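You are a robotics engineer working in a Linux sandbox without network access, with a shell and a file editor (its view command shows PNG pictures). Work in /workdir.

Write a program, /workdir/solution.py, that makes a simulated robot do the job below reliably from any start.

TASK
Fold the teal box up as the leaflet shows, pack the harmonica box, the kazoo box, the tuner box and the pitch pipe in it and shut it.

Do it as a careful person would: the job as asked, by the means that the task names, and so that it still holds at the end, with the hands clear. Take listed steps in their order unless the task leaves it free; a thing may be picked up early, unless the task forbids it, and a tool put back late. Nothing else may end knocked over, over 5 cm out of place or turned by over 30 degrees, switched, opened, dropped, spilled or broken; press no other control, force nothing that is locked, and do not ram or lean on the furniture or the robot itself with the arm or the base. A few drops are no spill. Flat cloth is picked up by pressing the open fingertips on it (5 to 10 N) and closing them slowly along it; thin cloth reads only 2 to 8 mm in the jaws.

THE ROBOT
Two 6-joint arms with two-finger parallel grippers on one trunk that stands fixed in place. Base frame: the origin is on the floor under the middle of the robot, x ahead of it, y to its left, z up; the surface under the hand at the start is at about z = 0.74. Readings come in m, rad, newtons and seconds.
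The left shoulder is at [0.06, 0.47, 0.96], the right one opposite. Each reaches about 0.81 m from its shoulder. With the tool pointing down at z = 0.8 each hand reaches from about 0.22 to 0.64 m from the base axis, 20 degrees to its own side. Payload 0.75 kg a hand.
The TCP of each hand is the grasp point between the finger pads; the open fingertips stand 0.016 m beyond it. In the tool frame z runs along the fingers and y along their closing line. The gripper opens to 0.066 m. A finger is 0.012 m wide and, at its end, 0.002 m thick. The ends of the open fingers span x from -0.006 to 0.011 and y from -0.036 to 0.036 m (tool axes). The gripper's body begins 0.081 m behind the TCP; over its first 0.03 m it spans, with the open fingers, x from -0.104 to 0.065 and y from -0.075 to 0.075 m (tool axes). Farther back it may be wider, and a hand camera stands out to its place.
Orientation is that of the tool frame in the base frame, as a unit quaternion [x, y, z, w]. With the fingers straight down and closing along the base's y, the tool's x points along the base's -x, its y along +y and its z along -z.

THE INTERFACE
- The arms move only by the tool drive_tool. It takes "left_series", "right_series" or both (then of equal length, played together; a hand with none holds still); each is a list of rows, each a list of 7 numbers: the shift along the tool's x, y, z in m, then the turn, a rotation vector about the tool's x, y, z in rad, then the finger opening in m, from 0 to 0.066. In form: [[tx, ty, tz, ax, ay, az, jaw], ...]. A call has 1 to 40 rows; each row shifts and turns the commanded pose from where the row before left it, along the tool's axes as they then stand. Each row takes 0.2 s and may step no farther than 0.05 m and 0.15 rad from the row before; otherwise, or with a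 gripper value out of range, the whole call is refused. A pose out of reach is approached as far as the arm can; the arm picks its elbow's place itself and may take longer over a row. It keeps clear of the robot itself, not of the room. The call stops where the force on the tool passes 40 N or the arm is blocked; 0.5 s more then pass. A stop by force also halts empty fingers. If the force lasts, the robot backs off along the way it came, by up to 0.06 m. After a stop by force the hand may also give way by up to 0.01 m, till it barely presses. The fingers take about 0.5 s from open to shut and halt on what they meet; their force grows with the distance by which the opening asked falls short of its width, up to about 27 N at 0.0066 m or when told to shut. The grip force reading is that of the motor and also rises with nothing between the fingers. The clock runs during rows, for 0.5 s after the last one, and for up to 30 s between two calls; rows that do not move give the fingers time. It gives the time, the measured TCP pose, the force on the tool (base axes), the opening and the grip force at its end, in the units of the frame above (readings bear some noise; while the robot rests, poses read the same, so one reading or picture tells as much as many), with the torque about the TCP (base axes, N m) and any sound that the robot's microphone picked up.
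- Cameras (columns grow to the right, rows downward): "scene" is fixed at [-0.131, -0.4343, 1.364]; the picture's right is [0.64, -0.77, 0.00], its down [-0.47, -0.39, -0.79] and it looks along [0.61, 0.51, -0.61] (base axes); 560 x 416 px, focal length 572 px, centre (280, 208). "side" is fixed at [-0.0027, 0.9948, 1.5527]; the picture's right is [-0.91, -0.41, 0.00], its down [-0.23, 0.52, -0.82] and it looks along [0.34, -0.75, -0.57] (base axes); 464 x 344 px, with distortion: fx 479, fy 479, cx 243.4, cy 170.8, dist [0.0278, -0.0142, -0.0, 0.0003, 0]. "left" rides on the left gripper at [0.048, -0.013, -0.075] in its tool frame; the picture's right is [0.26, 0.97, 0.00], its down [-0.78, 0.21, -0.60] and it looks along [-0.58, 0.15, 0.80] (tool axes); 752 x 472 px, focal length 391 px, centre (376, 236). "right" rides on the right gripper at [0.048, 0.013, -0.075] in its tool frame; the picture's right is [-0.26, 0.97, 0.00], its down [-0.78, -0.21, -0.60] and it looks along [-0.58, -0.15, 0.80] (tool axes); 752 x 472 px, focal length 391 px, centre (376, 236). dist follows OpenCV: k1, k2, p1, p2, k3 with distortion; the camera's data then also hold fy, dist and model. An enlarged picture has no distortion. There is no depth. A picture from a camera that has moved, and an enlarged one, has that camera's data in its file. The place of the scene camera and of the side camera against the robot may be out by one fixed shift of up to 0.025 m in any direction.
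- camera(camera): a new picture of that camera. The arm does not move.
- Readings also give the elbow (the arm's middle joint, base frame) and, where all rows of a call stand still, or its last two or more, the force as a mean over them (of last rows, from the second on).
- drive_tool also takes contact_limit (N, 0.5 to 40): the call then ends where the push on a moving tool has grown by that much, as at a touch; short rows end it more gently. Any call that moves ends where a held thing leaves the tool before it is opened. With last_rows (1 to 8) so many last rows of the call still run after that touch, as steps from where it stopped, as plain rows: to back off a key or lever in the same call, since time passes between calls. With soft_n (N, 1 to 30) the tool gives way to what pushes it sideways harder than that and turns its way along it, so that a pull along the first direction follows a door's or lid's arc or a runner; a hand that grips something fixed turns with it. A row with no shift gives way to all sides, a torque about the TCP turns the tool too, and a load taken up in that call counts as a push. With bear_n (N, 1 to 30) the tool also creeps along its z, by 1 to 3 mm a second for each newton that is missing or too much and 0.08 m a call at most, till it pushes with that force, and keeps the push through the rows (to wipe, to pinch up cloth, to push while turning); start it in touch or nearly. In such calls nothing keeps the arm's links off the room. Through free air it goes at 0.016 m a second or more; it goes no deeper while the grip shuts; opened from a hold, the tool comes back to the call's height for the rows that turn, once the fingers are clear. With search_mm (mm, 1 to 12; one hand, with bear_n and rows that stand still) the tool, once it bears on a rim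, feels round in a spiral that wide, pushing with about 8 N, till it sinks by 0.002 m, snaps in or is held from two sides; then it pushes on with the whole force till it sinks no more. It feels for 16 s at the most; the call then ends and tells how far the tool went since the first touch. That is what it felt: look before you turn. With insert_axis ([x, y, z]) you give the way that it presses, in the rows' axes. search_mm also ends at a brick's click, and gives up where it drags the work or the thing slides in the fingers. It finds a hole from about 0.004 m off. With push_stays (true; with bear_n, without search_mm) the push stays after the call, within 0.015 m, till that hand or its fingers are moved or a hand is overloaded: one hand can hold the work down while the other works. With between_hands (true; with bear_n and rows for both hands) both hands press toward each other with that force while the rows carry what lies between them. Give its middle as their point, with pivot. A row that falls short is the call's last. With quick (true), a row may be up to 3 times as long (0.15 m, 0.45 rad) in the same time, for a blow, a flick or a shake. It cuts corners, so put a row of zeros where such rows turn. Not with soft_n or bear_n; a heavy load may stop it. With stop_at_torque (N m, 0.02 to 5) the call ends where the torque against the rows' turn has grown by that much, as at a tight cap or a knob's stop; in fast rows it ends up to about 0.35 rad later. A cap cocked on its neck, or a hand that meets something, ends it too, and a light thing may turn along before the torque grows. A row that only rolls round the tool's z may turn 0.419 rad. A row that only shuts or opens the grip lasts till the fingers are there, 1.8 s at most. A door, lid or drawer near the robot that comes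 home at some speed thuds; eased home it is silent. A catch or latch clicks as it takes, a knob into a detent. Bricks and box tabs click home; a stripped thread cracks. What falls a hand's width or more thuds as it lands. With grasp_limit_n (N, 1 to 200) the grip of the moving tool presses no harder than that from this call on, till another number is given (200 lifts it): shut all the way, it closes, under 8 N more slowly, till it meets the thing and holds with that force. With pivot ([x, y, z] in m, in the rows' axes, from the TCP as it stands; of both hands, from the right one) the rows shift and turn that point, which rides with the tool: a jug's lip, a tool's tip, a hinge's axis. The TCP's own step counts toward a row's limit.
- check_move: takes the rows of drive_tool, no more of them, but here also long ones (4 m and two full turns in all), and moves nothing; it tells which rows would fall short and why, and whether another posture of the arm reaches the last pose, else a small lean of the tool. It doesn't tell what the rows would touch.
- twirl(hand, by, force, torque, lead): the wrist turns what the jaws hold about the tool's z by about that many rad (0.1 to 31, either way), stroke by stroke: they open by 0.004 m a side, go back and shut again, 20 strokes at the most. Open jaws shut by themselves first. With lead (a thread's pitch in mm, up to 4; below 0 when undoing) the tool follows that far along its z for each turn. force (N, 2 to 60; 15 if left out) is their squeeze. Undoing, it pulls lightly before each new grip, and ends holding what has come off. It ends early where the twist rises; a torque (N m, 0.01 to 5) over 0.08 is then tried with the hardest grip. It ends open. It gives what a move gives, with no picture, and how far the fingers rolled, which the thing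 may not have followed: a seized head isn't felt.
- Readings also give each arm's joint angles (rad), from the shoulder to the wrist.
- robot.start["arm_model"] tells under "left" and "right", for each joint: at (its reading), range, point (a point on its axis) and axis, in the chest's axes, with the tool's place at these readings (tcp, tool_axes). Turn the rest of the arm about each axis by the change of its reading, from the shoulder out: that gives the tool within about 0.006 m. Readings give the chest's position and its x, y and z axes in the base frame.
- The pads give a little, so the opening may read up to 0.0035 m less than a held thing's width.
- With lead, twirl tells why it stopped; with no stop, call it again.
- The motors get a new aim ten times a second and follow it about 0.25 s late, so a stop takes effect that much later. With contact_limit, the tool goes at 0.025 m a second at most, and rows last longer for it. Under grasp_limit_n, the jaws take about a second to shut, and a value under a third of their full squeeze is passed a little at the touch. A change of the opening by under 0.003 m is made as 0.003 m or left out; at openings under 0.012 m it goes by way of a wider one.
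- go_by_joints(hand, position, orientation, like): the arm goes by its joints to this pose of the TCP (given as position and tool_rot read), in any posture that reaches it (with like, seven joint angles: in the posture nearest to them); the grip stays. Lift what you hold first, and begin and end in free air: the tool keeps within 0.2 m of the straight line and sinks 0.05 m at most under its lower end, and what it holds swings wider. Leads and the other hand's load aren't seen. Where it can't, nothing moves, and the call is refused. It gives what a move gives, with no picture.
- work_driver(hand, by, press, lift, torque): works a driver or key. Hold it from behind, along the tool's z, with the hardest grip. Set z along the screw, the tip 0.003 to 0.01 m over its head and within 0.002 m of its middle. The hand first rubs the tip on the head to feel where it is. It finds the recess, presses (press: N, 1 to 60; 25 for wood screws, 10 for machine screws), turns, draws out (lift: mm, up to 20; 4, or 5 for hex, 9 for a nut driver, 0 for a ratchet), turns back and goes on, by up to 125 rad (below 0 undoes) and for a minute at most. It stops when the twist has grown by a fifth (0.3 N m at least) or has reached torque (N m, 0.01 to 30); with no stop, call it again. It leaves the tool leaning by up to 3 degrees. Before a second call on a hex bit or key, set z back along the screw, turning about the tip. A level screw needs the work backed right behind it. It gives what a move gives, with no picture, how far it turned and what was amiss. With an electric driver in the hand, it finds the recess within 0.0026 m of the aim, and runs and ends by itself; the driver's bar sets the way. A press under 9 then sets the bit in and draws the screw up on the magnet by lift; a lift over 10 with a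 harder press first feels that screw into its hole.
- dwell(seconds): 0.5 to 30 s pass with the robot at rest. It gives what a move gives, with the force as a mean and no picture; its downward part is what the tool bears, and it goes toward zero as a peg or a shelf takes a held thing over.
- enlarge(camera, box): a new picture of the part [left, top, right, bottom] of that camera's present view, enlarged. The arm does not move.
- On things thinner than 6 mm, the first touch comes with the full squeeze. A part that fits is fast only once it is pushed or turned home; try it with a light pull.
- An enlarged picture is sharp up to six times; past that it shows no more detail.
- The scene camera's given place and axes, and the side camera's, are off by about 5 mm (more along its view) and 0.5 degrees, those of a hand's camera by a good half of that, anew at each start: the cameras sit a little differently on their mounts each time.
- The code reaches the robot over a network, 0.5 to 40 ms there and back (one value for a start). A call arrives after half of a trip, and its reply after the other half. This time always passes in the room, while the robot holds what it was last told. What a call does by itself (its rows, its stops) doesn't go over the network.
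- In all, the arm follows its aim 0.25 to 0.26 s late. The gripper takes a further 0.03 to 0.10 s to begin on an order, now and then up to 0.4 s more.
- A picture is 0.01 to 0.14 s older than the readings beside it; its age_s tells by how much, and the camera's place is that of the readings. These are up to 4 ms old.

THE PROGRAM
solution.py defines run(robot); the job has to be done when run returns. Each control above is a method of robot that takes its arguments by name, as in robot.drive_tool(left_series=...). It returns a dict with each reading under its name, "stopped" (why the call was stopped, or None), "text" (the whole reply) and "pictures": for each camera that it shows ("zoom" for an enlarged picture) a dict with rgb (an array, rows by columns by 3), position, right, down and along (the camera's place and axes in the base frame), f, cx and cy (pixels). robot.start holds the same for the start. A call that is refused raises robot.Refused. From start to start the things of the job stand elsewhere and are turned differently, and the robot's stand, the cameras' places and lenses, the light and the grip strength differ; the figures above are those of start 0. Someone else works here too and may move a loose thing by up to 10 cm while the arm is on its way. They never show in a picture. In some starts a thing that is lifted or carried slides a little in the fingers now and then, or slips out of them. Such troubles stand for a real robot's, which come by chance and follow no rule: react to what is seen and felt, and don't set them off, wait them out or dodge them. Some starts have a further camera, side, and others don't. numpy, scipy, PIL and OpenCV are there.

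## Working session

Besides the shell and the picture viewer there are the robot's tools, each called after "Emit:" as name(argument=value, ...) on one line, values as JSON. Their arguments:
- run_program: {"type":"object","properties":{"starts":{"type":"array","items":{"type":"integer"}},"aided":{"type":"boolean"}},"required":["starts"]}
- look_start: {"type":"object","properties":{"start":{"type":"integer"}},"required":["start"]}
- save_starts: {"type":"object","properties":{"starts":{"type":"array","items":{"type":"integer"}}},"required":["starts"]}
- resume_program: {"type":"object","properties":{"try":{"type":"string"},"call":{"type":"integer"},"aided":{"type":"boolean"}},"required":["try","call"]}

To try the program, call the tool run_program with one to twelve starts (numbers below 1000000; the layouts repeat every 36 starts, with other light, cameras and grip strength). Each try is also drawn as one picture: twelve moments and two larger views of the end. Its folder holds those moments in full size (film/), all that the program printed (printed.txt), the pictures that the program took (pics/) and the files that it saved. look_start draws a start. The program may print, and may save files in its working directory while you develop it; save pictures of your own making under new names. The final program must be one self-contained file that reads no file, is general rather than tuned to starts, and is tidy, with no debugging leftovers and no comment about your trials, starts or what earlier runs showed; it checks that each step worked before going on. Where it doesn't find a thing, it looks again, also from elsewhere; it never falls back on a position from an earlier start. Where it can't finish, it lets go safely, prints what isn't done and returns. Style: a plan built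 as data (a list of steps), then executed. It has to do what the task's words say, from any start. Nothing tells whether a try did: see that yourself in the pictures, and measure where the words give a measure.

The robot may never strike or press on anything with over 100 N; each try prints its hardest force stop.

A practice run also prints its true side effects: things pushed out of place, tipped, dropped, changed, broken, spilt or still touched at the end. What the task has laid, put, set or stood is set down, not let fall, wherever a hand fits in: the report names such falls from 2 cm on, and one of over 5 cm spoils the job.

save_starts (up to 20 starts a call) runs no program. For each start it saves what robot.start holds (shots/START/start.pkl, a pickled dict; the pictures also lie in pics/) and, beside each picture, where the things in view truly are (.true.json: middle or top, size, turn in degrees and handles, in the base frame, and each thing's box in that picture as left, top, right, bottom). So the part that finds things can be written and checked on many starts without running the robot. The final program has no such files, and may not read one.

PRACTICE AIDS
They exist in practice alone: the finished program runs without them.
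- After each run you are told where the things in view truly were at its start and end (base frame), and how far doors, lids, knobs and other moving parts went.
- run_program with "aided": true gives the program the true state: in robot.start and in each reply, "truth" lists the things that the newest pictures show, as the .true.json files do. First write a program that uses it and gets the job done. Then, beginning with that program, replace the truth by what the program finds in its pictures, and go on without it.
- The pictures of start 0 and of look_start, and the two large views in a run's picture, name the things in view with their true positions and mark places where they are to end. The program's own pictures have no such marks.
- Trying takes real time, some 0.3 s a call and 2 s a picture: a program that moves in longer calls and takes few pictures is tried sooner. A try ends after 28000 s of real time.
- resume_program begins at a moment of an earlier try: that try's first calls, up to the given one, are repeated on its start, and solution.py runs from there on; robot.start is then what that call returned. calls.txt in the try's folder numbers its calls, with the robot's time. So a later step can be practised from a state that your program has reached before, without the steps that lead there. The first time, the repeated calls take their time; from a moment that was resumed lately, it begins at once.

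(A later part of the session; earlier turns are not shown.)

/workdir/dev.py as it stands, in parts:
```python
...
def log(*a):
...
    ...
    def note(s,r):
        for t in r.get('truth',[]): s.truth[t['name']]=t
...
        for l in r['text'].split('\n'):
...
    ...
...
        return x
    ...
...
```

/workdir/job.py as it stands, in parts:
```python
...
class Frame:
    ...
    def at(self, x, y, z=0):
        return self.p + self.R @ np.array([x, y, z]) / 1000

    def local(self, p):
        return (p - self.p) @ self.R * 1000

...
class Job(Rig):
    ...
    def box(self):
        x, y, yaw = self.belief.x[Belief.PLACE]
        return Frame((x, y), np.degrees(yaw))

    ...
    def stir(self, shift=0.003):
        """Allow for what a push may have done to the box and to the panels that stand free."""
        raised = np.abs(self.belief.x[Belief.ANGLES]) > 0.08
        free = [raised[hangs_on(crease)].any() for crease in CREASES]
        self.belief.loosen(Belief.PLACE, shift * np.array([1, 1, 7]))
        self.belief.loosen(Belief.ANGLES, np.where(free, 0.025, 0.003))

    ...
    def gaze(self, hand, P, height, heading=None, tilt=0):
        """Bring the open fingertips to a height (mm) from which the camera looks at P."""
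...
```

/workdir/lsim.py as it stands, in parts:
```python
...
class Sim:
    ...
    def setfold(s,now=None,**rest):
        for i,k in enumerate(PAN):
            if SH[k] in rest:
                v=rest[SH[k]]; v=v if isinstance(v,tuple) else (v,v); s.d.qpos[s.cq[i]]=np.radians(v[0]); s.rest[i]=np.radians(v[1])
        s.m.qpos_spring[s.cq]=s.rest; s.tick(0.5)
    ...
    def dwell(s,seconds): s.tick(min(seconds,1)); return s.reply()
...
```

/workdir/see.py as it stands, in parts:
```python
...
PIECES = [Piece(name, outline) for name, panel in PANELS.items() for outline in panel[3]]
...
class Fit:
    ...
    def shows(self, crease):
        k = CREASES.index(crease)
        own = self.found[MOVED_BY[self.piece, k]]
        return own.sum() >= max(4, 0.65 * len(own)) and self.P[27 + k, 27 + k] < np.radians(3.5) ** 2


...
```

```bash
        seen += job.look(hand) or (job.spot_box([job.view(hand)], 0.15, 20) and job.look(hand))
    if seen < 3:
        raise Failed('the %s camera does not find the blank' % hand)


def find_board(job):
    def place(views, board, radius, yaws, cell):
        shift, yaw, merit = match(views, [board.solid(300, 130, 8)], board_score, board.at(0, 0, 8), radius, yaws, cell)
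        log('board', shift, yaw, merit)  #D
        if merit < 0.1:
            raise Failed('no board in view')
        return Frame(board.p + shift, board.yaw + yaw)
    board = place(list(job.first.values()) + job.fixed_views(), Frame((0.46, -0.14), 0), 0.2, np.arange(-90, 90, 6), 0.006)
    views = []
    for x in (-70, 70):
        job.gaze('right', board.at(x, 0), 190, tilt=-5)
        views.append(job.view('right'))
    job.board = place(views, board, 0.06, np.arange(-14, 15, 2), 0.003)
    job.park('right')
    job.report_board()  #D


def board_edge(job, x):
    """How far toward the box the board reaches near an x."""
    rim = np.array(between([job.board.at(u, v) for u, v in rectangle(-150, 150, -65, 65) + [(-150, -65)]], 30))
    return (rim[:, 1] - 2 * np.maximum(np.abs(rim[:, 0] - x) - 0.11, 0)).max()


# ---- moving the box ----

def prod(job, hand, P, z, push=0, pace=None):
    """The shut fingertips over a point, leaning as much as the reach asks."""
    far = np.linalg.norm((P - job.arm[hand].shoulder)[:2])
    R = Rz(job.heading(hand, P)) @ Ry(-np.degrees(np.arcsin(np.clip((far - 0.57) / 0.2, 0, 0.68)))) @ DOWN
    return tcp(P + UP * z / 1000, R), R, 0, -push * UP, pace


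def hold(job, hand, P, push):
    job.go(hand, prod(job, hand, P, 70))
    job.move(hand, prod(job, hand, P, 11))
    job.settle(hand)
    job.move(hand, prod(job, hand, P, 4, pace=0.004), prod(job, hand, P, 4, push))


def draw_near(job):
    """Slide the blank by the least way that brings its near side within easy reach."""
    def handy(box, spare):
        fork = side_fork(job, -1, box.sub(spare, -spare, 0))
        return job.can('left', [fork.mark(1, u, 3.5, lean, 60) for u, lean in ((10, -10), (32, 42))])
    for _ in range(3):
        job.inspect('left', (0, -60), height=130)
        box = job.box
        if handy(box, 0):
            return
        outline = np.vstack(job.belief.solids(job.belief.x))
        low = np.minimum([0.2, board_edge(job, 0.42) + 0.012] - outline.min(0)[:2], 0)
        high = np.maximum([0.59, job.board.p[1] + 0.685] - outline.max(0)[:2], 0)
        shifts = sorted((np.array([x, y]) for x in np.arange(-0.2, 0.05, 0.01) for y in np.arange(-0.1, 0.2, 0.01)),
                        key=lambda d: np.linalg.norm(d) + 10 * np.linalg.norm(d - np.clip(d, low, high)))
        goal = next(F for F in (Frame(box.p[:2] + d, box.yaw) for d in shifts) if handy(F, 10))
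        log('drag', box.p[:2], goal.p[:2], low, high)  #D
        hold(job, 'left', box.p, 12)
        job.move('left', *[prod(job, 'left', P, 4, 12) for P in between([box.p, goal.p], 11)])
        job.rise('left')
        job.expect_box(goal, 0.012)
    raise Failed('the blank does not slide')


def carry(job, goal):
    """Take the box by its near side and set it at a goal, unless it is there."""
    def on(F, r, gap, lift=0):
        fork = side_fork(job, -1, F)
        u, z = fork.face(angle, r)
        return fork.mark(0, u + 1.5, z + lift, angle - 90, gap)
    for attempt in range(4):
        job.inspect('left', (-80, 0, 20), 'left side', height=100, heading=-90)
        box, angle = job.box, job.angle('left side')
        if np.linalg.norm(box.p - goal.p) < 0.006 + 0.003 * attempt and abs(box.yaw - goal.yaw) < 2.5 + attempt:
            return
        job.go('left', on(box, 75, 36))
        job.move('left', on(box, 55, 36))
        job.settle('left')
        job.move('left', on(box, 24, 36))
        job.move('left', on(box, 24, 0), on(box, 24, 0), grasp_limit_n=200)
        way = [Frame(k[:2], k[2]) for k in between([(*box.p[:2], box.yaw), (*goal.p[:2], goal.yaw)], 8)]
        job.move('left', *[on(F, 24, 0, 3) for F in [box] + way], on(goal, 24, 0), step=0.015)
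        job.move('left', on(goal, 24, 36), on(goal, 24, 36), on(goal, 75, 36))
        job.stir()
        job.expect_box(goal, 0.008)
    raise Failed('the box does not stay where it is set')


def front_place(job, x):
    return Frame((x, min(max(0.172, board_edge(job, x) + 0.2), job.board.p[1] + 0.378)), 0)


def lid_place(job):
    return Frame((0.43, max(0.12, board_edge(job, 0.43) + 0.095)), 0)


def packing_place(job):
    return Frame((0.36, max(0.09, board_edge(job, 0.34) + 0.12)), -20)


# ---- creasing ----

TAPER = 0.079


class Fork:
    """The left hand astride a crease. The frame's x points inward, and a lean over 0 tips the wrist that way."""

    def __init__(self, job, frame, flip, length=48.5, need=1):
        self.job, self.F, self.flip, self.length, self.need = job, frame, flip, length, need

    def mark(self, finger, u, z, lean, gap, jaw=None, push=(0, 0), pace=None):
        R = self.F.R @ Ry(lean) @ Rz(-90 * self.flip) @ DOWN
        return (tcp(self.F.at(u, 0, z), R, finger * self.flip, gap / 1000), R, np.clip(gap if jaw is None else jaw, 0, 66) / 1000,
                self.F.R @ [push[0], 0, -push[1]], pace)

    def tip(self, finger):
        return self.F.local(self.job.tip('left', finger * self.flip))[[0, 2]]

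    def move(self, *marks, **options):
        return self.job.move('left', *marks, **options)

    @staticmethod
    def face(angle, r):
        """A point of the panel's outer face."""
        return np.array([-r * cos(angle) - 1.5 * sin(angle), 1.5 + r * sin(angle) - 1.5 * cos(angle)])

    def span(self, u, angle, lean):
        """Opening at which the outer finger touches the panel, the inner one standing at u."""
        d = self.face(angle, np.linspace(0, self.length, 100)) - [[u], [3.5]]
        depth, width = np.array([sin(lean), cos(lean)]) @ d, np.array([-cos(lean), sin(lean)]) @ d
        return (width - TAPER * depth)[depth >= min(0, depth[-1])].max()

    def lean_for(self, u, angle, depth):
        d = self.face(angle, self.length) - [u, 3.5]
        return atan2(d[1], -d[0]) - np.degrees(np.arcsin(min(1, depth / np.hypot(*d))))

    def stand(self, u, lean, press):
        """Set the inner finger down and press; gives the push to ask for from now on."""
        self.job.go('left', self.mark(1, u, 62, lean, 66))
        self.move(self.mark(1, u, 11, lean, 66))
        self.job.settle('left')
        self.move(self.mark(1, u, 3.5, lean, 66, pace=0.004), self.mark(1, u, 3.5, lean, 66, push=(0, press)))
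        self.job.touched = self.tip(1)[1] - 3.2  #D
        self.F.p[2] += np.clip(self.tip(1)[1] - 3.2, -4, 4) / 1000
        self.move(self.mark(1, u, 3.5, lean, 66, push=(0, press)))
        return press + np.clip(press + 6 - self.job.last['left_ft_force'][2], -5, 5)

    def stroke(self, start, goal):
        """Catch the edge on the outer finger and roll about the inner one; gives the angle that should remain."""
        edge = self.face(start, self.length)
        depth, lean0 = max(edge[1] - 3.5, -1), np.interp(start, [2, 12], [-2.3, 0])
        press = self.stand(61 + edge[0], lean0, 17 * self.need)
        u = self.tip(1)[0]
        g = self.span(u, start, lean0)
        jaws = 62.9, g - 3, g - 6.1, g - np.interp(start, [12, 30], [9.2, 6.1])
        self.move(*[self.mark(1, u, 3.5, lean0, max(jaw, g), jaw, (2, press)) for jaw in jaws],
                  grasp_limit_n=self.need * np.interp(start, [3, 12, 30], [10, 7, 6]))
        log('    touch z %.1f press %.0f F %.0f u %.1f gap %.1f of %.1f grip %.0f' % (self.job.touched, press, self.job.last['left_ft_force'][2], self.tip(1)[0] - u, self.job.gap('left'), g, self.job.last['left_grip_force']))  #D
        self.F = self.F.sub(self.tip(-1)[0] - (u - g + 0.7) if start < 25 else self.tip(1)[0] - u, 0, 0)
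        u = self.tip(1)[0]
        angles = np.r_[np.arange(start, goal, 2), goal]
        leans = np.array([self.lean_for(u, a, depth) for a in angles])
        leans -= (leans[0] - lean0) * np.clip(1 - (angles - start) / 30, 0, 1)
        way = np.array([(a, lean, self.span(u, a, lean)) for a, lean in zip(angles, leans)])
        way = way[np.logical_and.accumulate((leans <= 42) & (angles <= leans + 86))]
        cost = np.r_[0, np.cumsum(np.maximum(np.abs(np.diff(way[:, 1])) / 4, np.diff(way[:, 0]) / 6))]
        rows = zip(*[np.interp(np.linspace(0, cost[-1], int(np.ceil(cost[-1])) + 1)[1:], cost, column) for column in way.T])
        self.move(*[self.mark(1, u, 3.5, lean, g, g - np.interp(a, [30, 70, 110], [16, 8, 3]), (2, press + 0.05 * lean), 0.04)
                    for a, lean, g in rows])
        self.job.state('  fold %.0f' % way[-1, 0], 'gap %.1f of %.1f' % (self.job.gap('left'), way[-1, 2]))  #D
        rest, u = rest_after(way[-1, 0]), self.tip(1)[0]
        back = [w for w in way[::-3] if w[0] >= rest - 8]
        self.move(*[self.mark(1, u, 3.5, lean, min(66, g + 2), None, (0, np.interp(a, [rest, rest + 20], [3, 8])))
                    for a, lean, g in back], self.mark(1, u, 11, back[-1][1], min(66, back[-1][2] + 4)))
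        self.move((None, None, OPEN), (self.job.arm['left'].target()[0] + 0.05 * UP,))
        return rest

    def lay(self, start, goal):
        """Take the panel by its edge, bear down on it and lay it over; gives the angle that should remain."""
        r, lean0, rest = self.length - 9, max(-10, start - 86), rest_after(goal)

        def lean(a):
            return np.clip(a - 84, lean0, np.interp(a, [150, 170], [42, 20]))

        def on(a, push, gap=2):
            return self.mark(-1, *self.face(a, r), lean(a), gap, gap if gap > 2 else 0, push)

        def load(a):
            return np.interp(a, [75, 100, 130, 145, 165], [1, 4, 5, 6, 3]), np.interp(a, [70, 95, 125, 145], [5, 14, 15, 20])

        def ease(a):
            return 0, load(a)[1] * np.interp(a, [rest, rest + 25, goal], [0.2, 0.65, 0.8])

        self.job.go('left', self.mark(0, self.face(start, self.length)[0] + 3, self.length + 14, lean0, 36))
        self.move(self.mark(0, *(self.face(start, r) + [1.5, 0]), lean0, 30))
        self.job.settle('left')
        self.move(on(start, (0, 0)), on(start, (0, 0)), grasp_limit_n=200)
        self.move(*[on(a, load(a)) for a in np.linspace(start, 132, 14)])
        self.move(*[on(a, load(a), np.interp(a, [132, 138], [6, 15])) for a in np.linspace(132, goal, 10)])
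        self.job.state('  laid %.0f' % goal)  #D
        self.move(*[on(a, ease(a), 15) for a in np.linspace(goal, 134, 5)], on(132, ease(132)), on(132, ease(132)))
        self.move(*[on(a, ease(a)) for a in np.linspace(132, rest, 12)])
        self.move(self.mark(0, *self.face(rest, r), lean(rest), 36), self.mark(0, 0, self.length + 20, 0, 36))
        return rest


def side_fork(job, sx, box):
    return Fork(job, box.sub(96.5 * sx, 0, 90 + 90 * sx), -sx)


def crease(job, name, fork_at, stroked, wanted, farthest=125, laid=0):
    """Bend a panel, stroke by stroke and at last by laying it over, till it stays at the wanted angle."""
    for _ in range(12):
        fork = fork_at(job.box)
        spot = job.box.local(fork.F.at(-10, 0, 15))
        job.inspect('left', spot, name, heading=fork.F.yaw - job.box.yaw - 90 * fork.flip)
        fork, angle = fork_at(job.box), job.angle(name)
        if angle >= wanted:
            return
        if angle < stroked:
            rest = fork.stroke(0, 38) if angle < 3.5 else fork.stroke(angle, farthest)
        else:
            rest, laid, wanted = fork.lay(angle, laid), min(laid + 6, 172), wanted - 1.5
        job.stir()
        job.expect(name, max(angle, rest - 5), 9)
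        if 'side' in name and rest > 70:
            for ear in ('front ear', 'back ear'):
                job.expect(name.replace('side', ear), -4, 6)
    raise Failed('the %s does not stay bent' % name)


def raise_side(job, sx):
    crease(job, SIDE[sx] + 'side', lambda box: side_fork(job, sx, box), 54, 83, laid=158)


def bend_wall_top(job):
    job.expect('inner wall', job.angle('inner wall'), 1.5)
    crease(job, 'wall top', lambda box: Fork(job, box.sub(0, -124.6, 90), 1, 53.7), 11, 11, 88)


def fold_wing(job, sx):
    crease(job, SIDE[sx] + 'lid wing', lambda box: Fork(job, box.sub(92.5 * sx, 211, 90 + 90 * sx), -sx, 39.5, 1.1), 50, 86, laid=166)


def fold_flap(job):
    crease(job, 'lid flap', lambda box: Fork(job, box.sub(0, 267.5, -90), -1, 39.8, 1.3), 48, 48, 108)


# ---- the ears and the front ----

def swing_ear(job, sx):
    """Grip a front ear from above and swing it in, while the right hand holds the blank."""
    name, wall = SIDE[sx] + 'front ear', SIDE[sx] + 'side'

    def on(a, gap, higher=0):
        def axes(tilt, a):
            up, inward = np.array([sx * cos(tilt), 0, sin(tilt)]), np.array([-sx * sin(tilt), 0, cos(tilt)])
            return up, np.array([0, -cos(a), 0]) + sin(a) * inward
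        tilt = np.interp(a, [-8, 70], [side, min(side + 3, 86)])
        up, x = axes(np.interp(a, [-8, 70], [87, tilt]), min(a, 145))
        R = box.R @ np.array([sx * x, np.cross(-up, sx * x), -up]).T
        up, out = axes(tilt, a)
        return tcp(box.at(*([sx * 96.5, -73.3, 1.5 + higher] + 29 * up + 35 * out)), R), R, gap / 1000

    for goal in (155, 160, 165, None):
        job.inspect('left', (sx * 85, -85, 25), name, wall, height=100, heading=-60)
        box, start, side = job.box, job.angle(name), job.angle(wall)
        if start > 68:
            return job.park('left')
        if goal is None:
            raise Failed('the %s springs back' % name)
        job.park('left')
        hold(job, 'right', box.at(-sx * 70, -165), 10)
        job.go('left', on(start, 36, 45))
        job.move('left', on(start, 36, 24))
        job.settle('left')
        job.move('left', on(start, 36, -3), on(start, 36), on(start, 0), on(start, 0), on(start, 0, 4), grasp_limit_n=200)
        job.move('left', *[on(a, 0, 4) for a in np.linspace(start, goal, 24)])
        job.state('  swung', 'gap %.1f' % job.gap('left'))  #D
        rest = rest_after(goal)
        job.move('left', *[on(a, 0, 4) for a in np.linspace(goal, rest, 10)])
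        job.move('left', on(rest, 0), on(rest, 26), on(rest, 26), on(rest, 26, 45))
        job.park('left')
        job.rise('right')
        job.park('right')
        job.stir()
        job.expect(name, rest - 5, 12)


def front_section(wall, top, inner, r):
    """Outer face of the front wall, the wall top and the inner wall up to r, in the front's section."""
    p, points = np.array([0, 1.5]), []
    for angle, length in ((wall, 48.1), (wall + top, 6.9), (wall + top + inner, r)):
        along, out = np.array([-cos(angle), sin(angle)]), np.array([-sin(angle), -cos(angle)])
        points += [p + 1.5 * out + u * length * along for u in np.linspace(0, 1, 25)]
        p = p + length * along
    return np.array(points)


def push_front_over(job, box):
    """The right fingertips take the front up and over while the left hand holds the floor down."""
    F, leaning = box.sub(-62, -76.5, 90), box.R @ Rx(-25) @ Rz(-90) @ DOWN

    def anchor(z, push=0, pace=None):
        return tcp(box.at(-45, 15, z), leaning), leaning, 0, -push * UP, pace

    def on(u, z, tilt, push=(0, 0), corner=1):
        R = F.R @ Rz(-12) @ Ry(-tilt) @ Rz(180) @ DOWN
        return F.at(u, 0, z) - R @ [0.002 + 0.005 * corner, 0, 0.016], R, 0, F.R @ [push[0], 0, -push[1]]

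    def under(wall, top, inner, depth, tilt, inward=0, down=0):
        total = wall + top + inner
        slope, corner = min(180 - total, 73 + tilt), np.sign(180 - tilt - total)
        spot = front_section(wall, top, inner, 46.8)[-1] - (depth + 5 - 5 * corner) * np.array([cos(slope), sin(slope)])
        return on(*spot, tilt, (inward, down), corner)

    def follow(keys):
        for pair in zip(keys, keys[1:]):
            job.move('right', *[under(*key) for key in between(pair, 6)])
            job.state('  up %d,%d' % tuple(pair[1][:2]))  #D

    job.go('left', anchor(90))
    job.move('left', anchor(11))
    job.settle('left')
    job.move('left', anchor(4, pace=0.004), anchor(4, 20))
    wall, top = job.angle('front wall'), job.angle('wall top') + job.angle('inner wall')
    job.go('right', on(front_section(wall, top, 0, 46.8)[-1, 0] - 14, 70, 25))
    while True:
        edge = front_section(wall, top, 0, 46.8)[-1]
        depth = min(20, edge[1] - 6)
        job.move('right', on(edge[0] - 14, edge[1] - depth, 25))
        job.settle('right')
        first = (wall, top, 0, depth, 25, 0, 0)
        job.move('right', under(*first))
        if depth > 17:
            break
        follow([first, (wall + 14, top + 19, 9, depth, 28, 2, -2), (42, top + 18, 8, depth, 30, 2, -1), (16, top + 2, 0, depth, 25, 0, 0)])
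        wall, top = 15, top + 2
        job.move('right', on(*(front_section(wall, top, 0, 46.8)[-1] - [20, depth]), 25))
        job.cam('left')  #D
    follow([first, (wall + 26, top + 16, 6, depth, 32, 4, -1), (88, top + 16, 6, depth, 45, 4, 0), (88, 55, 9, depth, 43, 3, 4),
            (89, 86, 10, depth, 40, 1, 8)])


def curl_inner_wall(job, box):
    """The left hand takes the front over from the right one, rolls the inner wall down and squeezes it home."""
    fork = Fork(job, box.sub(62, -76.5, 90), 1)

    def on(inner, lean, clear, down, higher=0):
        P = front_section(90, 90, inner, 30)
        d = (P - P[-1]).T
        depth, width = np.array([sin(lean), cos(lean)]) @ d, np.array([-cos(lean), sin(lean)]) @ d
        span = (width - TAPER * depth)[depth >= -1].max()
        return fork.mark(1, P[-1, 0], P[-1, 1] + higher, lean, span + max(clear, 0), span + clear, (0, down))

    def astride(lean, gap, z, jaw, down=0):
        depth = (51 - z) / cos(lean) - gap * sin(lean)
        return fork.mark(1, -1.5 + (gap + TAPER * depth) * cos(lean) - depth * sin(lean), z, lean, gap, jaw, (0, down))

    keys = [(8, -6, 8, 0), (18, -4, 5, 7), (32, 0, -2, 8), (52, 9, -4, 6)]
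    fork.move(STILL, (box.at(-30, 45, 85),), (box.at(62, 45, 90),), (box.at(62, 20, 100), fork.mark(0, 0, 0, 5, 0)[1], 0.04))
    fork.move(on(*keys[0], 35), on(*keys[0], 14))
    job.settle('left')
    fork.move(on(*keys[0]), *[on(*key) for key in between(keys[:3], 5)], grasp_limit_n=200)
    job.state('  taken', 'gap %.1f' % job.gap('left'))  #D
    job.rise('right', 0.012)
    job.move('right', (job.arm['right'].target()[0] + box.R @ [-0.02, -0.07, 0.04],))
    job.park('right')
    fork.move(*[on(*key) for key in between(keys[2:], 5)])
    for _ in range(5):
        job.state('  curl', 'gap %.1f' % job.gap('left'))  #D
        gap = job.gap('left')
        if gap < 12:
            break
        fork.move(astride(16, gap + 3, 8, gap + 3), astride(16, gap + 3, 8, gap + 3))
        fork.move(*[astride(16 - 11 * u, max(9, gap - 12 * u), 8 + 4 * u, 0) for u in np.linspace(0, 1, 7)])
    home = job.gap('left') < 12
    fork.move(astride(5, job.gap('left'), 10, 0), astride(16, job.gap('left'), 8, 0, 6))
    p, R = job.arm['left'].target()
    fork.move((p, R, 0.016, np.zeros(3)), (p, R, 0.03), (p, R, 0.05), (p + 0.07 * UP, fork.mark(0, 0, 0, 0, 0)[1]))
    return home


def close_front(job):
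    job.inspect('left', (0, -130, 10), 'wall top', heading=0)
    box = job.box
    push_front_over(job, box)
    home = curl_inner_wall(job, box)
    job.stir()
    for name, angle, spread in (('front wall', 90, 2), ('wall top', 84, 4), ('inner wall', 96, 4), ('left side', 89, 2),
                                ('right side', 89, 2), ('left front ear', 90, 1), ('right front ear', 90, 1)):
        job.expect(name, angle, spread)
    job.inspect('left', (0, -75, 30), 'front wall', height=110, heading=0)
    if not home or job.angle('front wall') < 82:
        raise Failed('the inner wall is not in its slots')


def seat_tabs(job):
    """Press the wall top flat, which drives the tabs home."""
    box = job.box
    R = box.R @ Rz(-90) @ DOWN

    def on(x, z, push=0, pace=None):
        return tcp(box.at(x, -72.5, z), R), R, 0, -push * UP, pace
    for x in (53, -53):
        job.go('left', on(x, 80))
        job.move('left', on(x, 59))
        job.settle('left')
        job.move('left', on(x, 51, pace=0.004), on(x, 51, 30), on(x, 51, 30))
        job.state('  pressed', 'tip %s F %s' % (box.local(job.tip('left')).round(1), job.last['left_ft_force']))  #D
        job.rise('left', 0.03)
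    job.stir(0.001)
    job.expect('wall top', 89, 2)
    job.expect('inner wall', 91, 2)


def pin(job, box, x):
    """The right fingertips hold the box down by its wall top."""
    R = box.R @ Rz(75) @ Ry(-40) @ DOWN

    def on(z, push=0, pace=None):
        return box.at(x, -73, z) - R @ [0.007, 0, 0.016], R, 0, -push * UP, pace
    job.go('right', on(91))
    job.move('right', on(59))
    job.settle('right')
    job.move('right', on(51, pace=0.004), on(51, 15))
    job.state('  pinned', 'tip %s F %s' % (box.local(job.tip('right')).round(1), job.last['right_ft_force']))  #D


def unpin(job):
    job.rise('right', 0.06)
    job.park('right')


def sweep_ear(job, sx):
    """Push a back ear round with the shut fingertips."""
    name = SIDE[sx] + 'back ear'

    def on(a, z=33, clear=0):
        along, out = np.array([-sx * sin(a), cos(a)]), np.array([sx * cos(a), sin(a)])
        R = box.R @ DOWN
        return tcp(box.at(*(np.array([96.5 * sx, 73.3]) + 38 * along + (12 + clear) * out), z), R), R, 0

    for goal in (166, 170, 174, None):
        job.inspect('left', (sx * 85, 80, 25), name, height=100, heading=-60)
        box, start = job.box, job.angle(name)
        if start > 81:
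            return
        if goal is None:
            raise Failed('the %s springs back' % name)
        pin(job, box, 20)
        job.go('left', on(start, 85, 7))
        job.move('left', on(start, 56, 7))
        job.settle('left')
        job.move('left', on(start, 33, 7), *[on(a) for a in np.linspace(start, goal, 2 + int((goal - start) / 9))])
        job.state('  swept')  #D
        job.move('left', *[on(a) for a in np.linspace(goal, 82, 8)], on(82, 85))
        unpin(job)
        job.stir()
        job.expect(name, 86, 10)


# ---- the back and the lid ----

def back_section(wall, lid, flap, r, off=1.5):
    """A point r along the flap, off from its middle toward its outer face, in the box's y and z."""
    def along(a):
        return np.array([cos(a), sin(a)])
    return [76.5, 1.5] + 48 * along(wall) + 143 * along(wall + lid) + r * along(wall + lid + flap) + off * along(wall + lid + flap - 90)


def raise_back(job):
    """Lift the lid by its flap, then get the fingertips under it and push the back wall upright."""
    job.inspect('left', (0, 250, 20), 'lid flap', height=110, heading=0)
    box, flap = job.box, job.angle('lid flap')
    fork, R = Fork(job, box.sub(0, 0, -90), -1), box.R @ Rx(-50) @ Rz(-90) @ DOWN

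    def on(wall, lid, bent, gap, r=20):
        y, z = back_section(wall, lid, bent, r, 0)
        return fork.mark(0, -y, z, wall + lid + bent - 90, gap)

    def under(wall, radius, push=0):
        P = box.at(10, 76.5 + radius * cos(wall), 1.5 + radius * sin(wall))
        return P - R @ [-0.005, 0, 0.016], R, 0, box.R @ [0, -push * sin(wall), push * cos(wall)]

    pin(job, box, 10)
    y, held = back_section(0, 0, flap, 22, 0)[0], max(flap, 58)
    job.go('left', fork.mark(0, -y, 90, -25, 50))
    fork.move(fork.mark(0, -y, 55, -25, 50))
    job.settle('left')
    fork.move(fork.mark(0, 3 - y, 22, -25, 50))
    fork.move(on(0, 0, held, 0), on(0, 0, held, 0), grasp_limit_n=200)
    keys = [(0, 0, held), (22, 8, flap), (62, 6, flap - 10), (24, 0, flap)]
    fork.move(*[on(*key, 0) for key in between(keys[:3], 6)], holding=True)
    job.state('  lifted', 'gap %.1f' % job.gap('left'))  #D
    fork.move(*[on(*key, 0) for key in between(keys[2:], 6)], on(24, 0, flap, 45), on(24, 0, flap, 45), on(24, 0, flap, 45, 70))
    job.state('  lowered')  #D
    job.go('left', under(32, 270))
    job.move('left', under(12, 215), under(12, 170))
    job.move('left', *[under(*key) for key in between([(12, 170, 0), (50, 170, 2), (96, 168, 2)], 6)])
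    job.state('  upright')  #D
    job.move('left', *[under(*key) for key in between([(96, 168, 2), (30, 170, 0)], 8)], under(30, 240))
    job.park('left')
    unpin(job)
    job.stir()
    job.expect('back wall', 33, 8)
    job.expect('lid', 1, 4)
    job.inspect('right', (0, 60, 30), 'back wall', height=130)


def shut_lid(job):
    """The left hand brings the lid over; the right one bends the flap in and presses the lid home."""
    job.inspect('right', (0, 60, 30), 'back wall', height=130)
    job.park('right')
    box, flap, x = job.box, job.angle('lid flap'), -20
    R, across = box.R @ Rx(40) @ DOWN, np.array([cos(40), sin(40)])

    def left(P, push=(0, 0, 0), pace=None, tilt=40, jaw=0.06):
        Q = box.R @ Rx(-tilt) @ Rz(90) @ DOWN
        return tcp(box.at(*P), Q), Q, jaw, box.R @ push, pace

    def on_lid(wall, lid, clear=0):
        a = wall + lid
        tilt = np.interp(a, [100, 140], [55, 48])
        spot = back_section(wall, lid, 0, -28, 1.5 + 5 * abs(cos(a - tilt)) + clear)
        return left((38, *spot), 2 * np.array([0, -sin(a), cos(a)]), None, tilt, 0)

    def right(middle, push=(0, 0)):
        return tcp(box.at(x, *middle), R), R, 0.031, box.R @ [0, *push]

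    def astride(lid, bent, inward=0, down=0, clear=0):
        return right(back_section(90, lid, bent, 19) + 16.5 * across + clear * np.array([-sin(40), cos(40)]), (inward, -down))

    def tuck(keys, more=0):
        job.both(*zip(*[(left((x, 82 - more, 42), (0, -key[2], 0)), astride(*key)) for key in between(keys, 4)]))
        job.state('  tuck', 'left %.1f miss %s' % (box.local(job.tip('left'))[1], (1000 * box.R.T @ (job.arm['right'].target()[0] - job.arm['right'].pose()[0])).round(1)))  #D
        return 1000 * (job.arm['right'].pose()[0] - job.arm['right'].target()[0])[2]

    def pressing(y, z, gap, down):
        Q = box.R @ Rx(22) @ DOWN
        return tcp(box.at(x, y, z), Q, 1, gap / 1000), Q, gap / 1000, -down * UP, 0.005

    pin(job, box, 20)
    start = on_lid(24, 0)
    job.go('left', (start[0] + box.R @ [0, 0.05, 0.09], *start[1:3]))
    job.move('left', (start[0] + box.R @ [0, 0.03, 0],), start)
    job.move('left', *[on_lid(*key) for key in between([(24, 0), (60, 4), (90, 10), (90, 53)], 5)])
    job.state('  over')  #D
    job.move('right', STILL, (job.arm['right'].target()[0] + box.R @ [0, -0.04, 0.025],), right((-130, 130)), astride(54, flap, clear=18))
    job.settle('right')
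    job.move('right', astride(54, flap), astride(55, flap + 8, 0, 1), astride(56, flap + 16, 1, 2))
    job.state('  both')  #D
    job.move('left', on_lid(90, 54, 20), left((35, 70, 140)), left((20, 110, 80)), left((x, 100, 42)))
    job.settle('left')
    job.move('left', left((x, 82, 42), pace=0.006))
    job.state('  behind')  #D
    tuck([(56, flap + 16, 1, 2), (60, 92, 4, 3), (66, 118, 6, 3)])
    more = np.clip(box.local(job.tip('left'))[1] - 83, 0, 8)
    for _ in range(3):
        if tuck([(66, 118, 6, 3), (76, 114, 6, 3), (81, 104, 5, 3)], more) < 5:
            break
        more += 3
        tuck([(78, 110, 5, 3), (66, 118, 6, 2)], more)
    job.both([left((x, 82, 42))], [pressing(-37, 75, 31, 2), pressing(-38, 75, 46, 2), pressing(-39, 75, 62, 2), pressing(-39, 75, 62, 2)])
    job.state('  opened')  #D
    job.both([left((x, 82, 42), pace=0.001), left((x, 79, 42), (0, -2, 0), 0.001)], [pressing(-42, 51, 62, 8)])
    job.state('  pressed', 'tip %s' % box.local(job.tip('right', 1)).round(1))  #D
    job.move('left', left((x, 100, 42)), left((0, 110, 100)))
    job.rise('right', 0.06)
    job.park('left', 'right')
    job.stir()
    for name, angle in (('back wall', 89), ('lid', 92), ('lid flap', 87), ('left lid wing', 90), ('right lid wing', 90)):
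        job.expect(name, angle, 3)
    job.inspect('left', (0, 0, 50), height=130)
    job.inspect('right', (0, 0, 50), height=130)


# ---- the goods ----

# Width, length and height in mm, the colour to go by, and the place in the box.
GOODS = {'tuner box': ((44, 62, 22), hue_score(220, 22), (-46, 30)),
         'pitch pipe': ((48, 48, 19), black_score, (-46, -33)),
         'kazoo box': ((30, 100, 22), hue_score(57, 14), (7, 2)),
         'harmonica box': ((34, 108, 23), hue_score(0, 18), (53, 2))}


def resting_at(job, p, yaw):
    """The frame of a thing that lies at p: on the board, in the box or on the table."""
    if (np.abs(job.board.local(p)[:2]) < [160, 75]).all():
        return Frame(p, yaw, TABLE + 0.008)
    return Frame(p, yaw, TABLE + 0.003 * (np.abs(job.box.local(p)[:2]) < [96, 76]).all())


def spot_good(job, name, views, near, radius, turns, cell):
    """Where a thing is in the views, or None."""
    size, score, _ = GOODS[name]
    solid, yaws = near.solid(*size), np.arange(-turns, turns + 1, 1500 * cell)
    if name == 'pitch pipe':
        solid, yaws = np.array([near.at(24 * cos(a), 24 * sin(a), z) for a in range(0, 360, 15) for z in (0, size[2])]), [0]
    shift, yaw, merit = match(views, [solid], score, near.at(0, 0, size[2]), radius, yaws, cell)
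    found = resting_at(job, near.p + shift, near.yaw + yaw)
    job.report_good(name, found, merit, cell)  #D
    return found if merit > 0.15 else None


def find_good(job, name):
    """Look over the board and round about it, then closely at the thing."""
    size = GOODS[name][0]
    for wide in (0, 1, 2):
        if wide or name not in job.goods:
            spots = [job.board.at(x, y) for x in (-90, 90) for y in ((-90, 90) if wide else (0,))] + [job.box.p] * (wide > 1)
            views = []
            for P in spots:
                job.gaze('right', P, 190 + 30 * wide, tilt=-5)
                views.append(job.view('right'))
            for other in GOODS:
                job.goods[other] = spot_good(job, other, views, resting_at(job, job.board.p, 0), 0.2 + 0.1 * wide, 90, 0.004)
        for _ in range(3):
            near = job.goods[name]
            if near is None:
                break
            heading = job.heading('right', near.p)
            near = Frame(near.p, heading - 90 if size[0] == size[1] else (near.yaw - heading + 160) % 180 - 160 + heading, near.p[2])
            job.gaze('right', near.at(0, 0, size[2]), 105, near.yaw + 90, -10)
            view = job.view('right')
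            found = spot_good(job, name, [view], near, 0.12, 90, 0.004)
            job.goods[name] = found = found and spot_good(job, name, [view], found, 0.012, 9, 0.001)
            if found and np.linalg.norm(found.p - near.p) < 0.02 and abs(found.yaw - near.yaw) < 20:
                return found
    raise Failed('cannot find the ' + name)


def pack(job, name):
    size, _, spot = GOODS[name]

    def on(F, z, gap, pace=None):
        R = F.R @ Rx(tilt) @ Rz(90) @ DOWN
        return tcp(F.at(0, 0, 8 + z), R), R, min(66, gap) / 1000, None, pace

    here = find_good(job, name)
    there = job.box.sub(*spot, 0)
    there.p[2] += 0.003
    for tilt in range(0, 46, 3):
        if job.can('right', [on(F, z, 0) for F in (here, there) for z in (0, 75)]):
            break
    wide, loose = size[0] + 24, size[0] + 5
    job.go('right', on(here, 70, wide))
    job.move('right', on(here, 25, wide))
    job.settle('right')
    job.move('right', on(here, 0, wide, 0.012))
    job.move('right', on(here, 0, 0), on(here, 0, 0), grasp_limit_n=200)
    job.state('  gripped', '%s tilt %d gap %.1f grip %.0f' % (name, tilt, job.gap('right'), job.last['right_grip_force']))  #D
    job.move('right', on(here, 70, 0), holding=True)
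    job.go('right', on(there, 75, 0))
    job.cam('right')  #D
    job.move('right', on(there, 30, 0), holding=True)
    job.settle('right')
    job.move('right', on(there, 5, 0, 0.012), on(there, 0, 0, 0.003), holding=True)
    job.move('right', on(there, 0, loose), on(there, 0, loose), on(there, 25, loose, 0.012), on(there, 80, loose))
    job.gaze('right', there.at(0, 0, size[2]), 120, there.yaw + 90, -15)
    if not spot_good(job, name, [job.view('right')], there, 0.03, 30, 0.002):
        raise Failed('the %s is not in the box' % name)


# What is done, where the box has to stand for it, and how.
PLAN = [
    ('find the blank', None, find_blank),
    ('sight the left hand', None, calibrate, 'left'),
    ('sight the right hand', None, calibrate, 'right'),
    ('find the board', None, find_board),
    ('draw the blank near', None, draw_near),
    ('raise the left side', None, raise_side, -1),
    ('raise the right side', lambda job: front_place(job, 0.39), raise_side, 1),
    ('turn the left front ear in', lambda job: front_place(job, 0.375), swing_ear, -1),
    ('turn the right front ear in', None, swing_ear, 1),
    ('bend the wall top', None, bend_wall_top),
    ('raise the front wall and roll the inner wall over', None, close_front),
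    ('press the tabs home', None, seat_tabs),
    ('turn the left back ear in', lid_place, sweep_ear, -1),
    ('turn the right back ear in', None, sweep_ear, 1),
    ('fold the left wing', None, fold_wing, -1),
    ('fold the right wing', None, fold_wing, 1),
    ('fold the flap', None, fold_flap),
    ('raise the back wall', packing_place, raise_back),
    *[('pack the ' + name, None, pack, name) for name in GOODS],
    ('shut the lid', None, shut_lid)]
EOF
cat > dev.py <<'EOF'
import pickle,os,traceback,time
_P=dict(kv.split('=') for kv in os.environ.get('PAR','').split())
def PAR(k,v): return float(_P.get(k,v))
LOG=open('log.txt','w')
def log(*a):
    print(*[np.round(x,3) if isinstance(x,(np.ndarray,float,np.floating)) else x for x in a],file=LOG); LOG.flush()
SH={'left side':'LS','right side':'RS','front wall':'FW','back wall':'BW','left front ear':'LF','right front ear':'RF','left back ear':'LB','right back ear':'RB','wall top':'WT','inner wall':'IW','lid':'LID','lid flap':'FL','left lid wing':'LW','right lid wing':'RW'}
RESCUE=True
class Dev(Job):
    def __init__(s,robot):
        s.truth={}; s.cur=set(); s.seen={}; s.n=0; s.local=getattr(robot,'local',False) is True; s.rec=[]
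        Job.__init__(s,robot)
    def note(s,r):
        for t in r.get('truth',[]): s.truth[t['name']]=t
        if 'truth' in r: s.cur={t['name'] for t in r['truth']}
        if r['stopped']: log('   STOP',r['stopped'][:110])
        for l in r['text'].split('\n'):
            if l.startswith(('heard','TOUCH','CLICK')): log('   SOUND',l[:120])
        return Job.note(s,r)
    def cam(s,c):
        if not s.local: s.view(c)
    def view(s,c):
        v=Job.view(s,c); s.n+=1
        if s.local:
            v.crossings=lambda at,normal,reach:np.zeros((len(at),4)); return v
        s.rec.append(dict(camera=c,reply={k:x for k,x in s.last.items() if k not in('pictures','text')},picture={k:x for k,x in s.last['pictures'][c].items() if k!='rgb'},x=s.belief.x.copy(),P=s.belief.P.astype(np.float32)))
        return v
    def dump(s):
        if not s.local: pickle.dump(dict(rec=s.rec,gain=s.gain,start={k:x for k,x in s.robot.start.items() if k!='pictures'}),open('rec.pkl','wb'))
    def true_x(s):
        x=s.belief.x.copy()
        if 'teal box' in s.cur: t=s.truth['teal box']; x[24:27]=[*t['centre'][:2],np.radians(t['yaw'])]
        for k,n in enumerate(CREASES):
            if 'teal box '+n in s.cur: x[27+k]=np.radians(s.truth['teal box '+n]['now'])
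        return x
    def state(s,tag,extra=''):
        o=[]
        if 'teal box' in s.truth:
            t=s.truth['teal box']; at=np.array([t['centre'][0]*1000,t['centre'][1]*1000,t['yaw']])
            if np.abs(at-s.seen.get('at',0)).max()>2: s.seen['at']=at; o.append('box %d,%d,%d'%tuple(at))
            if t['tilt']: o.append('tilt%d'%t['tilt'])
        for k,v in SH.items():
            if 'teal box '+k in s.truth:
                a=s.truth['teal box '+k]['now']
                if abs(a-s.seen.get(v,0))>2.5: s.seen[v]=a; o.append('%s=%.0f'%(v,a))
        log('%.0f'%s.last['clock'],tag,*o,extra)
    def look(s,hand,*creases):
        if s.local: s.belief.x=s.true_x()
        ok=Job.look(s,hand,*creases); view,fit=s.shown
        if s.local: s.belief.x=s.true_x(); s.belief.x[:24]=0; s.arm['left'].offset=s.arm['right'].offset=np.zeros(6)
        else: s.rec[-1].update(creases=creases,ok=ok)
        d=s.true_x()-s.belief.x if 'teal box' in s.cur else 0*fit.x; e=-np.degrees(d[27:41]); sd=np.degrees(np.sqrt(np.diag(fit.P))[27:41])
        arm=s.arm[hand]; G=np.zeros((3,47)); G[:,Belief.ARM[hand].start:Belief.ARM[hand].start+6]=arm.jacobian(arm.q)[2][:3]; G[:2,24:26]=-np.eye(2)
        s.state('look%d %s%s %d/%d'%(s.n,hand[0],'' if ok else ' BAD' if not fit.good else ' UNSEEN',fit.found.sum(),len(fit.found)),
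            '| '+' '.join('%s=%.0f~%.1f'%(SH[c],s.angle(c),sd[CREASES.index(c)]) for c in creases)+' sd%.1f'%(1000*np.sqrt(np.diag(G@fit.P@G.T).max()))+
            (' err %.0f,%.0f,%.0f '%(-1000*d[24],-1000*d[25],-np.degrees(d[26]))+' '.join('%s%+.0f'%(SH[c],x) for c,x in zip(CREASES,e) if abs(x)>(2 if c in creases else 6)) if 'teal box' in s.cur and not s.local else ''))
        if RESCUE and ok and not s.local and 'teal box' in s.cur and s.last['clock']>60:
            for c in creases:
                k=CREASES.index(c)
                if abs(e[k])>7: log('   RESCUE',c); s.expect(c,s.angle(c)-e[k],2)
        return ok
    def report_board(s):
        if 'goods board' in s.truth:
            t=s.truth['goods board']; log('board at',s.board.p[:2],s.board.yaw,'err',1000*(s.board.p[:2]-t['centre'][:2]),(s.board.yaw-t['yaw'])%180-90,'edge',board_edge(s,0.375))
    def report_good(s,name,F,merit,cell):
        t=s.truth.get(name)
        log('   spot%d %s cell %d merit %.2f'%(s.n,name,cell*1000,merit),*(('err',(1000*(F.p[:2]-t['centre'][:2])).round(0),round((F.yaw-t['yaw'])%180-90),'z',t['centre'][2],'tilt',t['tilt']) if t else (F.p,F.yaw)))
_find_board,_spot_good=find_board,spot_good
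def local_board(job):
    t=job.truth['goods board']; job.board=Frame(t['centre'],t['yaw']+90)
    for x in (-70,70): job.gaze('right',job.board.at(x,0),190,tilt=-5)
    job.park('right'); job.report_board()
def spot_good(job,name,views,near,*a):
    if not job.local: return _spot_good(job,name,views,near,*a)
    t=job.truth[name]; return resting_at(job,np.array(t['centre']),near.yaw if 'pipe' in name else near.yaw+(t['yaw']-near.yaw)%180-90)
def run(robot):
    job=Dev(robot); plan=list(enumerate(PLAN))
    if job.local and 'setup' in globals(): plan=setup(job,plan)
    try:
        for k,(what,place,step,*args) in plan[:int(PAR('last',LAST))+1]:
            if job.local and step is find_board: step=local_board
            job.seen.clear(); job.state('== %d %s'%(k,what))
            if place: carry(job,place(job))
            step(job,*args); job.dump()
        job.seen.clear(); job.state('== END')
    except Exception as e:
        log('FAILED',' | '.join('%s:%d'%(f.name,f.lineno) for f in traceback.extract_tb(e.__traceback__)),repr(e)[:400]); job.seen.clear(); job.state('== END')
    job.dump()
    for h in HANDS: log(h,1000*job.belief.x[Belief.ARM[h]].round(4))
LAST=99
EOF
cat > exp.py <<'EOF'
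EOF
cat > mk.sh <<'EOF'
cat core.py see.py job.py dev.py exp.py > solution.py
[ -n "$1" ] && OMP_NUM_THREADS=1 OPENBLAS_NUM_THREADS=1 python3 lsim.py $1 ${2:-0}
EOF
sed -i "s/os.chdir('\/workdir\/tmp'); M=runpy.run_path('..\/solution.py')/wd='\/workdir\/tmp\/w'+os.environ.get('W',''); os.makedirs(wd,exist_ok=True); os.chdir(wd); M=runpy.run_path(os.environ.get('SOL','\/workdir\/solution.py'))/" lsim.py
PAR="last=6" sh mk.sh 2 | cut -c1-150
```

```text
0 == 0 find the blank box 399,105,18 
spot box [-0.03  -0.078  0.   ] 20 0.599
0 == 1 sight the left hand box 399,105,18 
4 look1 l 195/195 |  sd5.0
7 look2 l 215/215 |  sd2.7
10 look3 l 209/209 |  sd1.7
17 look4 l 215/215 |  sd1.7
21 look5 l 241/241 |  sd2.9
26 look6 l 203/203 |  sd1.6
26 == 2 sight the right hand box 398,105,18 
33 look7 r 64/64 |  sd4.7
36 look8 r 57/57 |  sd3.7
40 look9 r 64/64 |  sd2.9
44 look10 r 53/53 |  sd2.3
48 look11 r 58/58 |  sd2.1
48 == 3 find the board box 398,106,18 
board at [ 0.423 -0.188] 4.0 err [0. 0.] 0.0 edge -0.119
56 == 4 draw the blank near box 398,106,18 
60 look12 l 192/192 |  sd0.9
60 == 5 raise the left side box 398,106,18 
62 look13 l 240/240 | LS=-0~0.1 sd0.8
    touch z 0.0 press 12 F 22 u -0.6 gap 59.4 of 60.2 grip 10
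70   fold 38 LS=30 gap 46.1 of 57.2
75 look14 l 246/246 LS=9 | LS=9~1.2 sd1.0
    touch z 0.1 press 14 F 25 u -0.1 gap 60.1 of 60.6 grip 8
85   fold 59 box 403,108,18 LS=50 gap 45.6 of 54.7
90 look15 l 252/252 LS=21 | LS=21~0.7 sd1.0
    touch z -0.0 press 14 F 23 u -0.1 gap 58.7 of 59.5 grip 6
101   fold 75 LS=70 gap 44.4 of 49.9
107 look16 l 268/268 LS=33 | LS=33~0.4 sd1.0
    touch z 0.0 press 15 F 23 u -0.1 gap 57.1 of 58.8 grip 6
116   fold 93 LS=95 gap 38.8 of 42.2
122 look17 l 268/268 LS=48 | LS=48~0.4 sd1.0
    touch z 0.0 press 14 F 23 u -0.1 gap 52.1 of 58.0 grip 1
131   fold 114 LS=115 gap 23.9 of 25.8
137 look18 l 252/252 box 406,109,18 LS=61 | LS=61~0.3 sd1.0
   STOP force 41
147   laid 158 box 403,109,19 LS=140 
   STOP force 41
154 look19 l 268/268 LS=80 | LS=80~0.3 sd1.0
   STOP force 40
163   laid 164 LS=139 
   STOP force 42
170 look20 l 266/266 LS=80 | LS=80~0.3 sd1.0
170 == 6 raise the right side box 403,110,19 LS=80 
171 look21 l UNSEEN 201/201 | LS=80~0.3 sd0.8
174 look22 l UNSEEN 234/234 | LS=79~0.3 sd0.8
177 look23 l UNSEEN 198/198 | LS=78~0.3 sd0.8
spot box [-0.012 -0.006  0.   ] -4 0.704
181 look27 l UNSEEN 223/223 LS=78 | LS=78~0.3 sd1.0
FAILED run:1570 | carry:872 | inspect:758 Failed('cannot make out the left side')
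181 == END box 403,110,19 LS=78 
left [0. 0. 0. 0. 0. 0. 0. 0. 0. 0. 0. 0.]
right [0. 0. 0. 0. 0. 0. 0. 0. 0. 0. 0. 0.]
sim 181s real 28s
```

```bash
cd /workdir && wc -l core.py see.py job.py dev.py solution.py; grep -n "def shows" -A5 see.py; cat > exp.py <<'EOF'
def setup(job,plan):
    job.robot.setfold(LS=80); job.note(job.robot.dwell(seconds=0.5)); job.belief.x=job.true_x(); local_board(job); job.stir()
    job.gaze('left',job.box.at(-80,0,20),100,job.box.yaw-90); job.look('left'); v,f=job.shown
    log(np.bincount(f.piece),[p.panel for p in PIECES],f.shows('left side'),np.degrees(np.sqrt(np.diag(f.P)[27:41])), job.box.local(v.eye))
    return []
EOF
sh mk.sh 2 | cut -c1-450
```

```text
   253 core.py
   327 see.py
   907 job.py
    90 dev.py
  1577 solution.py
  3154 total
313:    def shows(self, crease):
314-        k = CREASES.index(crease)
315-        own = self.found[MOVED_BY[self.piece, k]]
316-        return own.sum() >= max(4, 0.65 * len(own)) and self.P[27 + k, 27 + k] < np.radians(3.5) ** 2
317-
318-
board at [ 0.423 -0.188] 4.0 err [0. 0.] 0.0 edge -0.119
10 look1 l 236/236 box 398,105,19 LS=80 |  sd5.5
[30  1  2 40  0  0 10  5 46  0  0  0 10 29 17 16 30] ['floor', 'front wall', 'wall top', 'inner wall', 'inner wall', 'inner wall', 'back wall', 'lid', 'lid flap', 'left side', 'left front ear', 'left back ear', 'left lid wing', 'right side', 'right front ear', 'right back ear', 'right lid wing'] False [0.196 0.204 0.205 0.178 0.185 0.202 1.437 1.437 1.437 0.206 0.2   0.203
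 0.203 0.203] [-175.853   -5.444  407.2  ]
10 == END box 398,105,19 LS=80 
left [0. 0. 0. 0. 0. 0. 0. 0. 0. 0. 0. 0.]
right [0. 0. 0. 0. 0. 0. 0. 0. 0. 0. 0. 0.]
sim 10s real 1s
```

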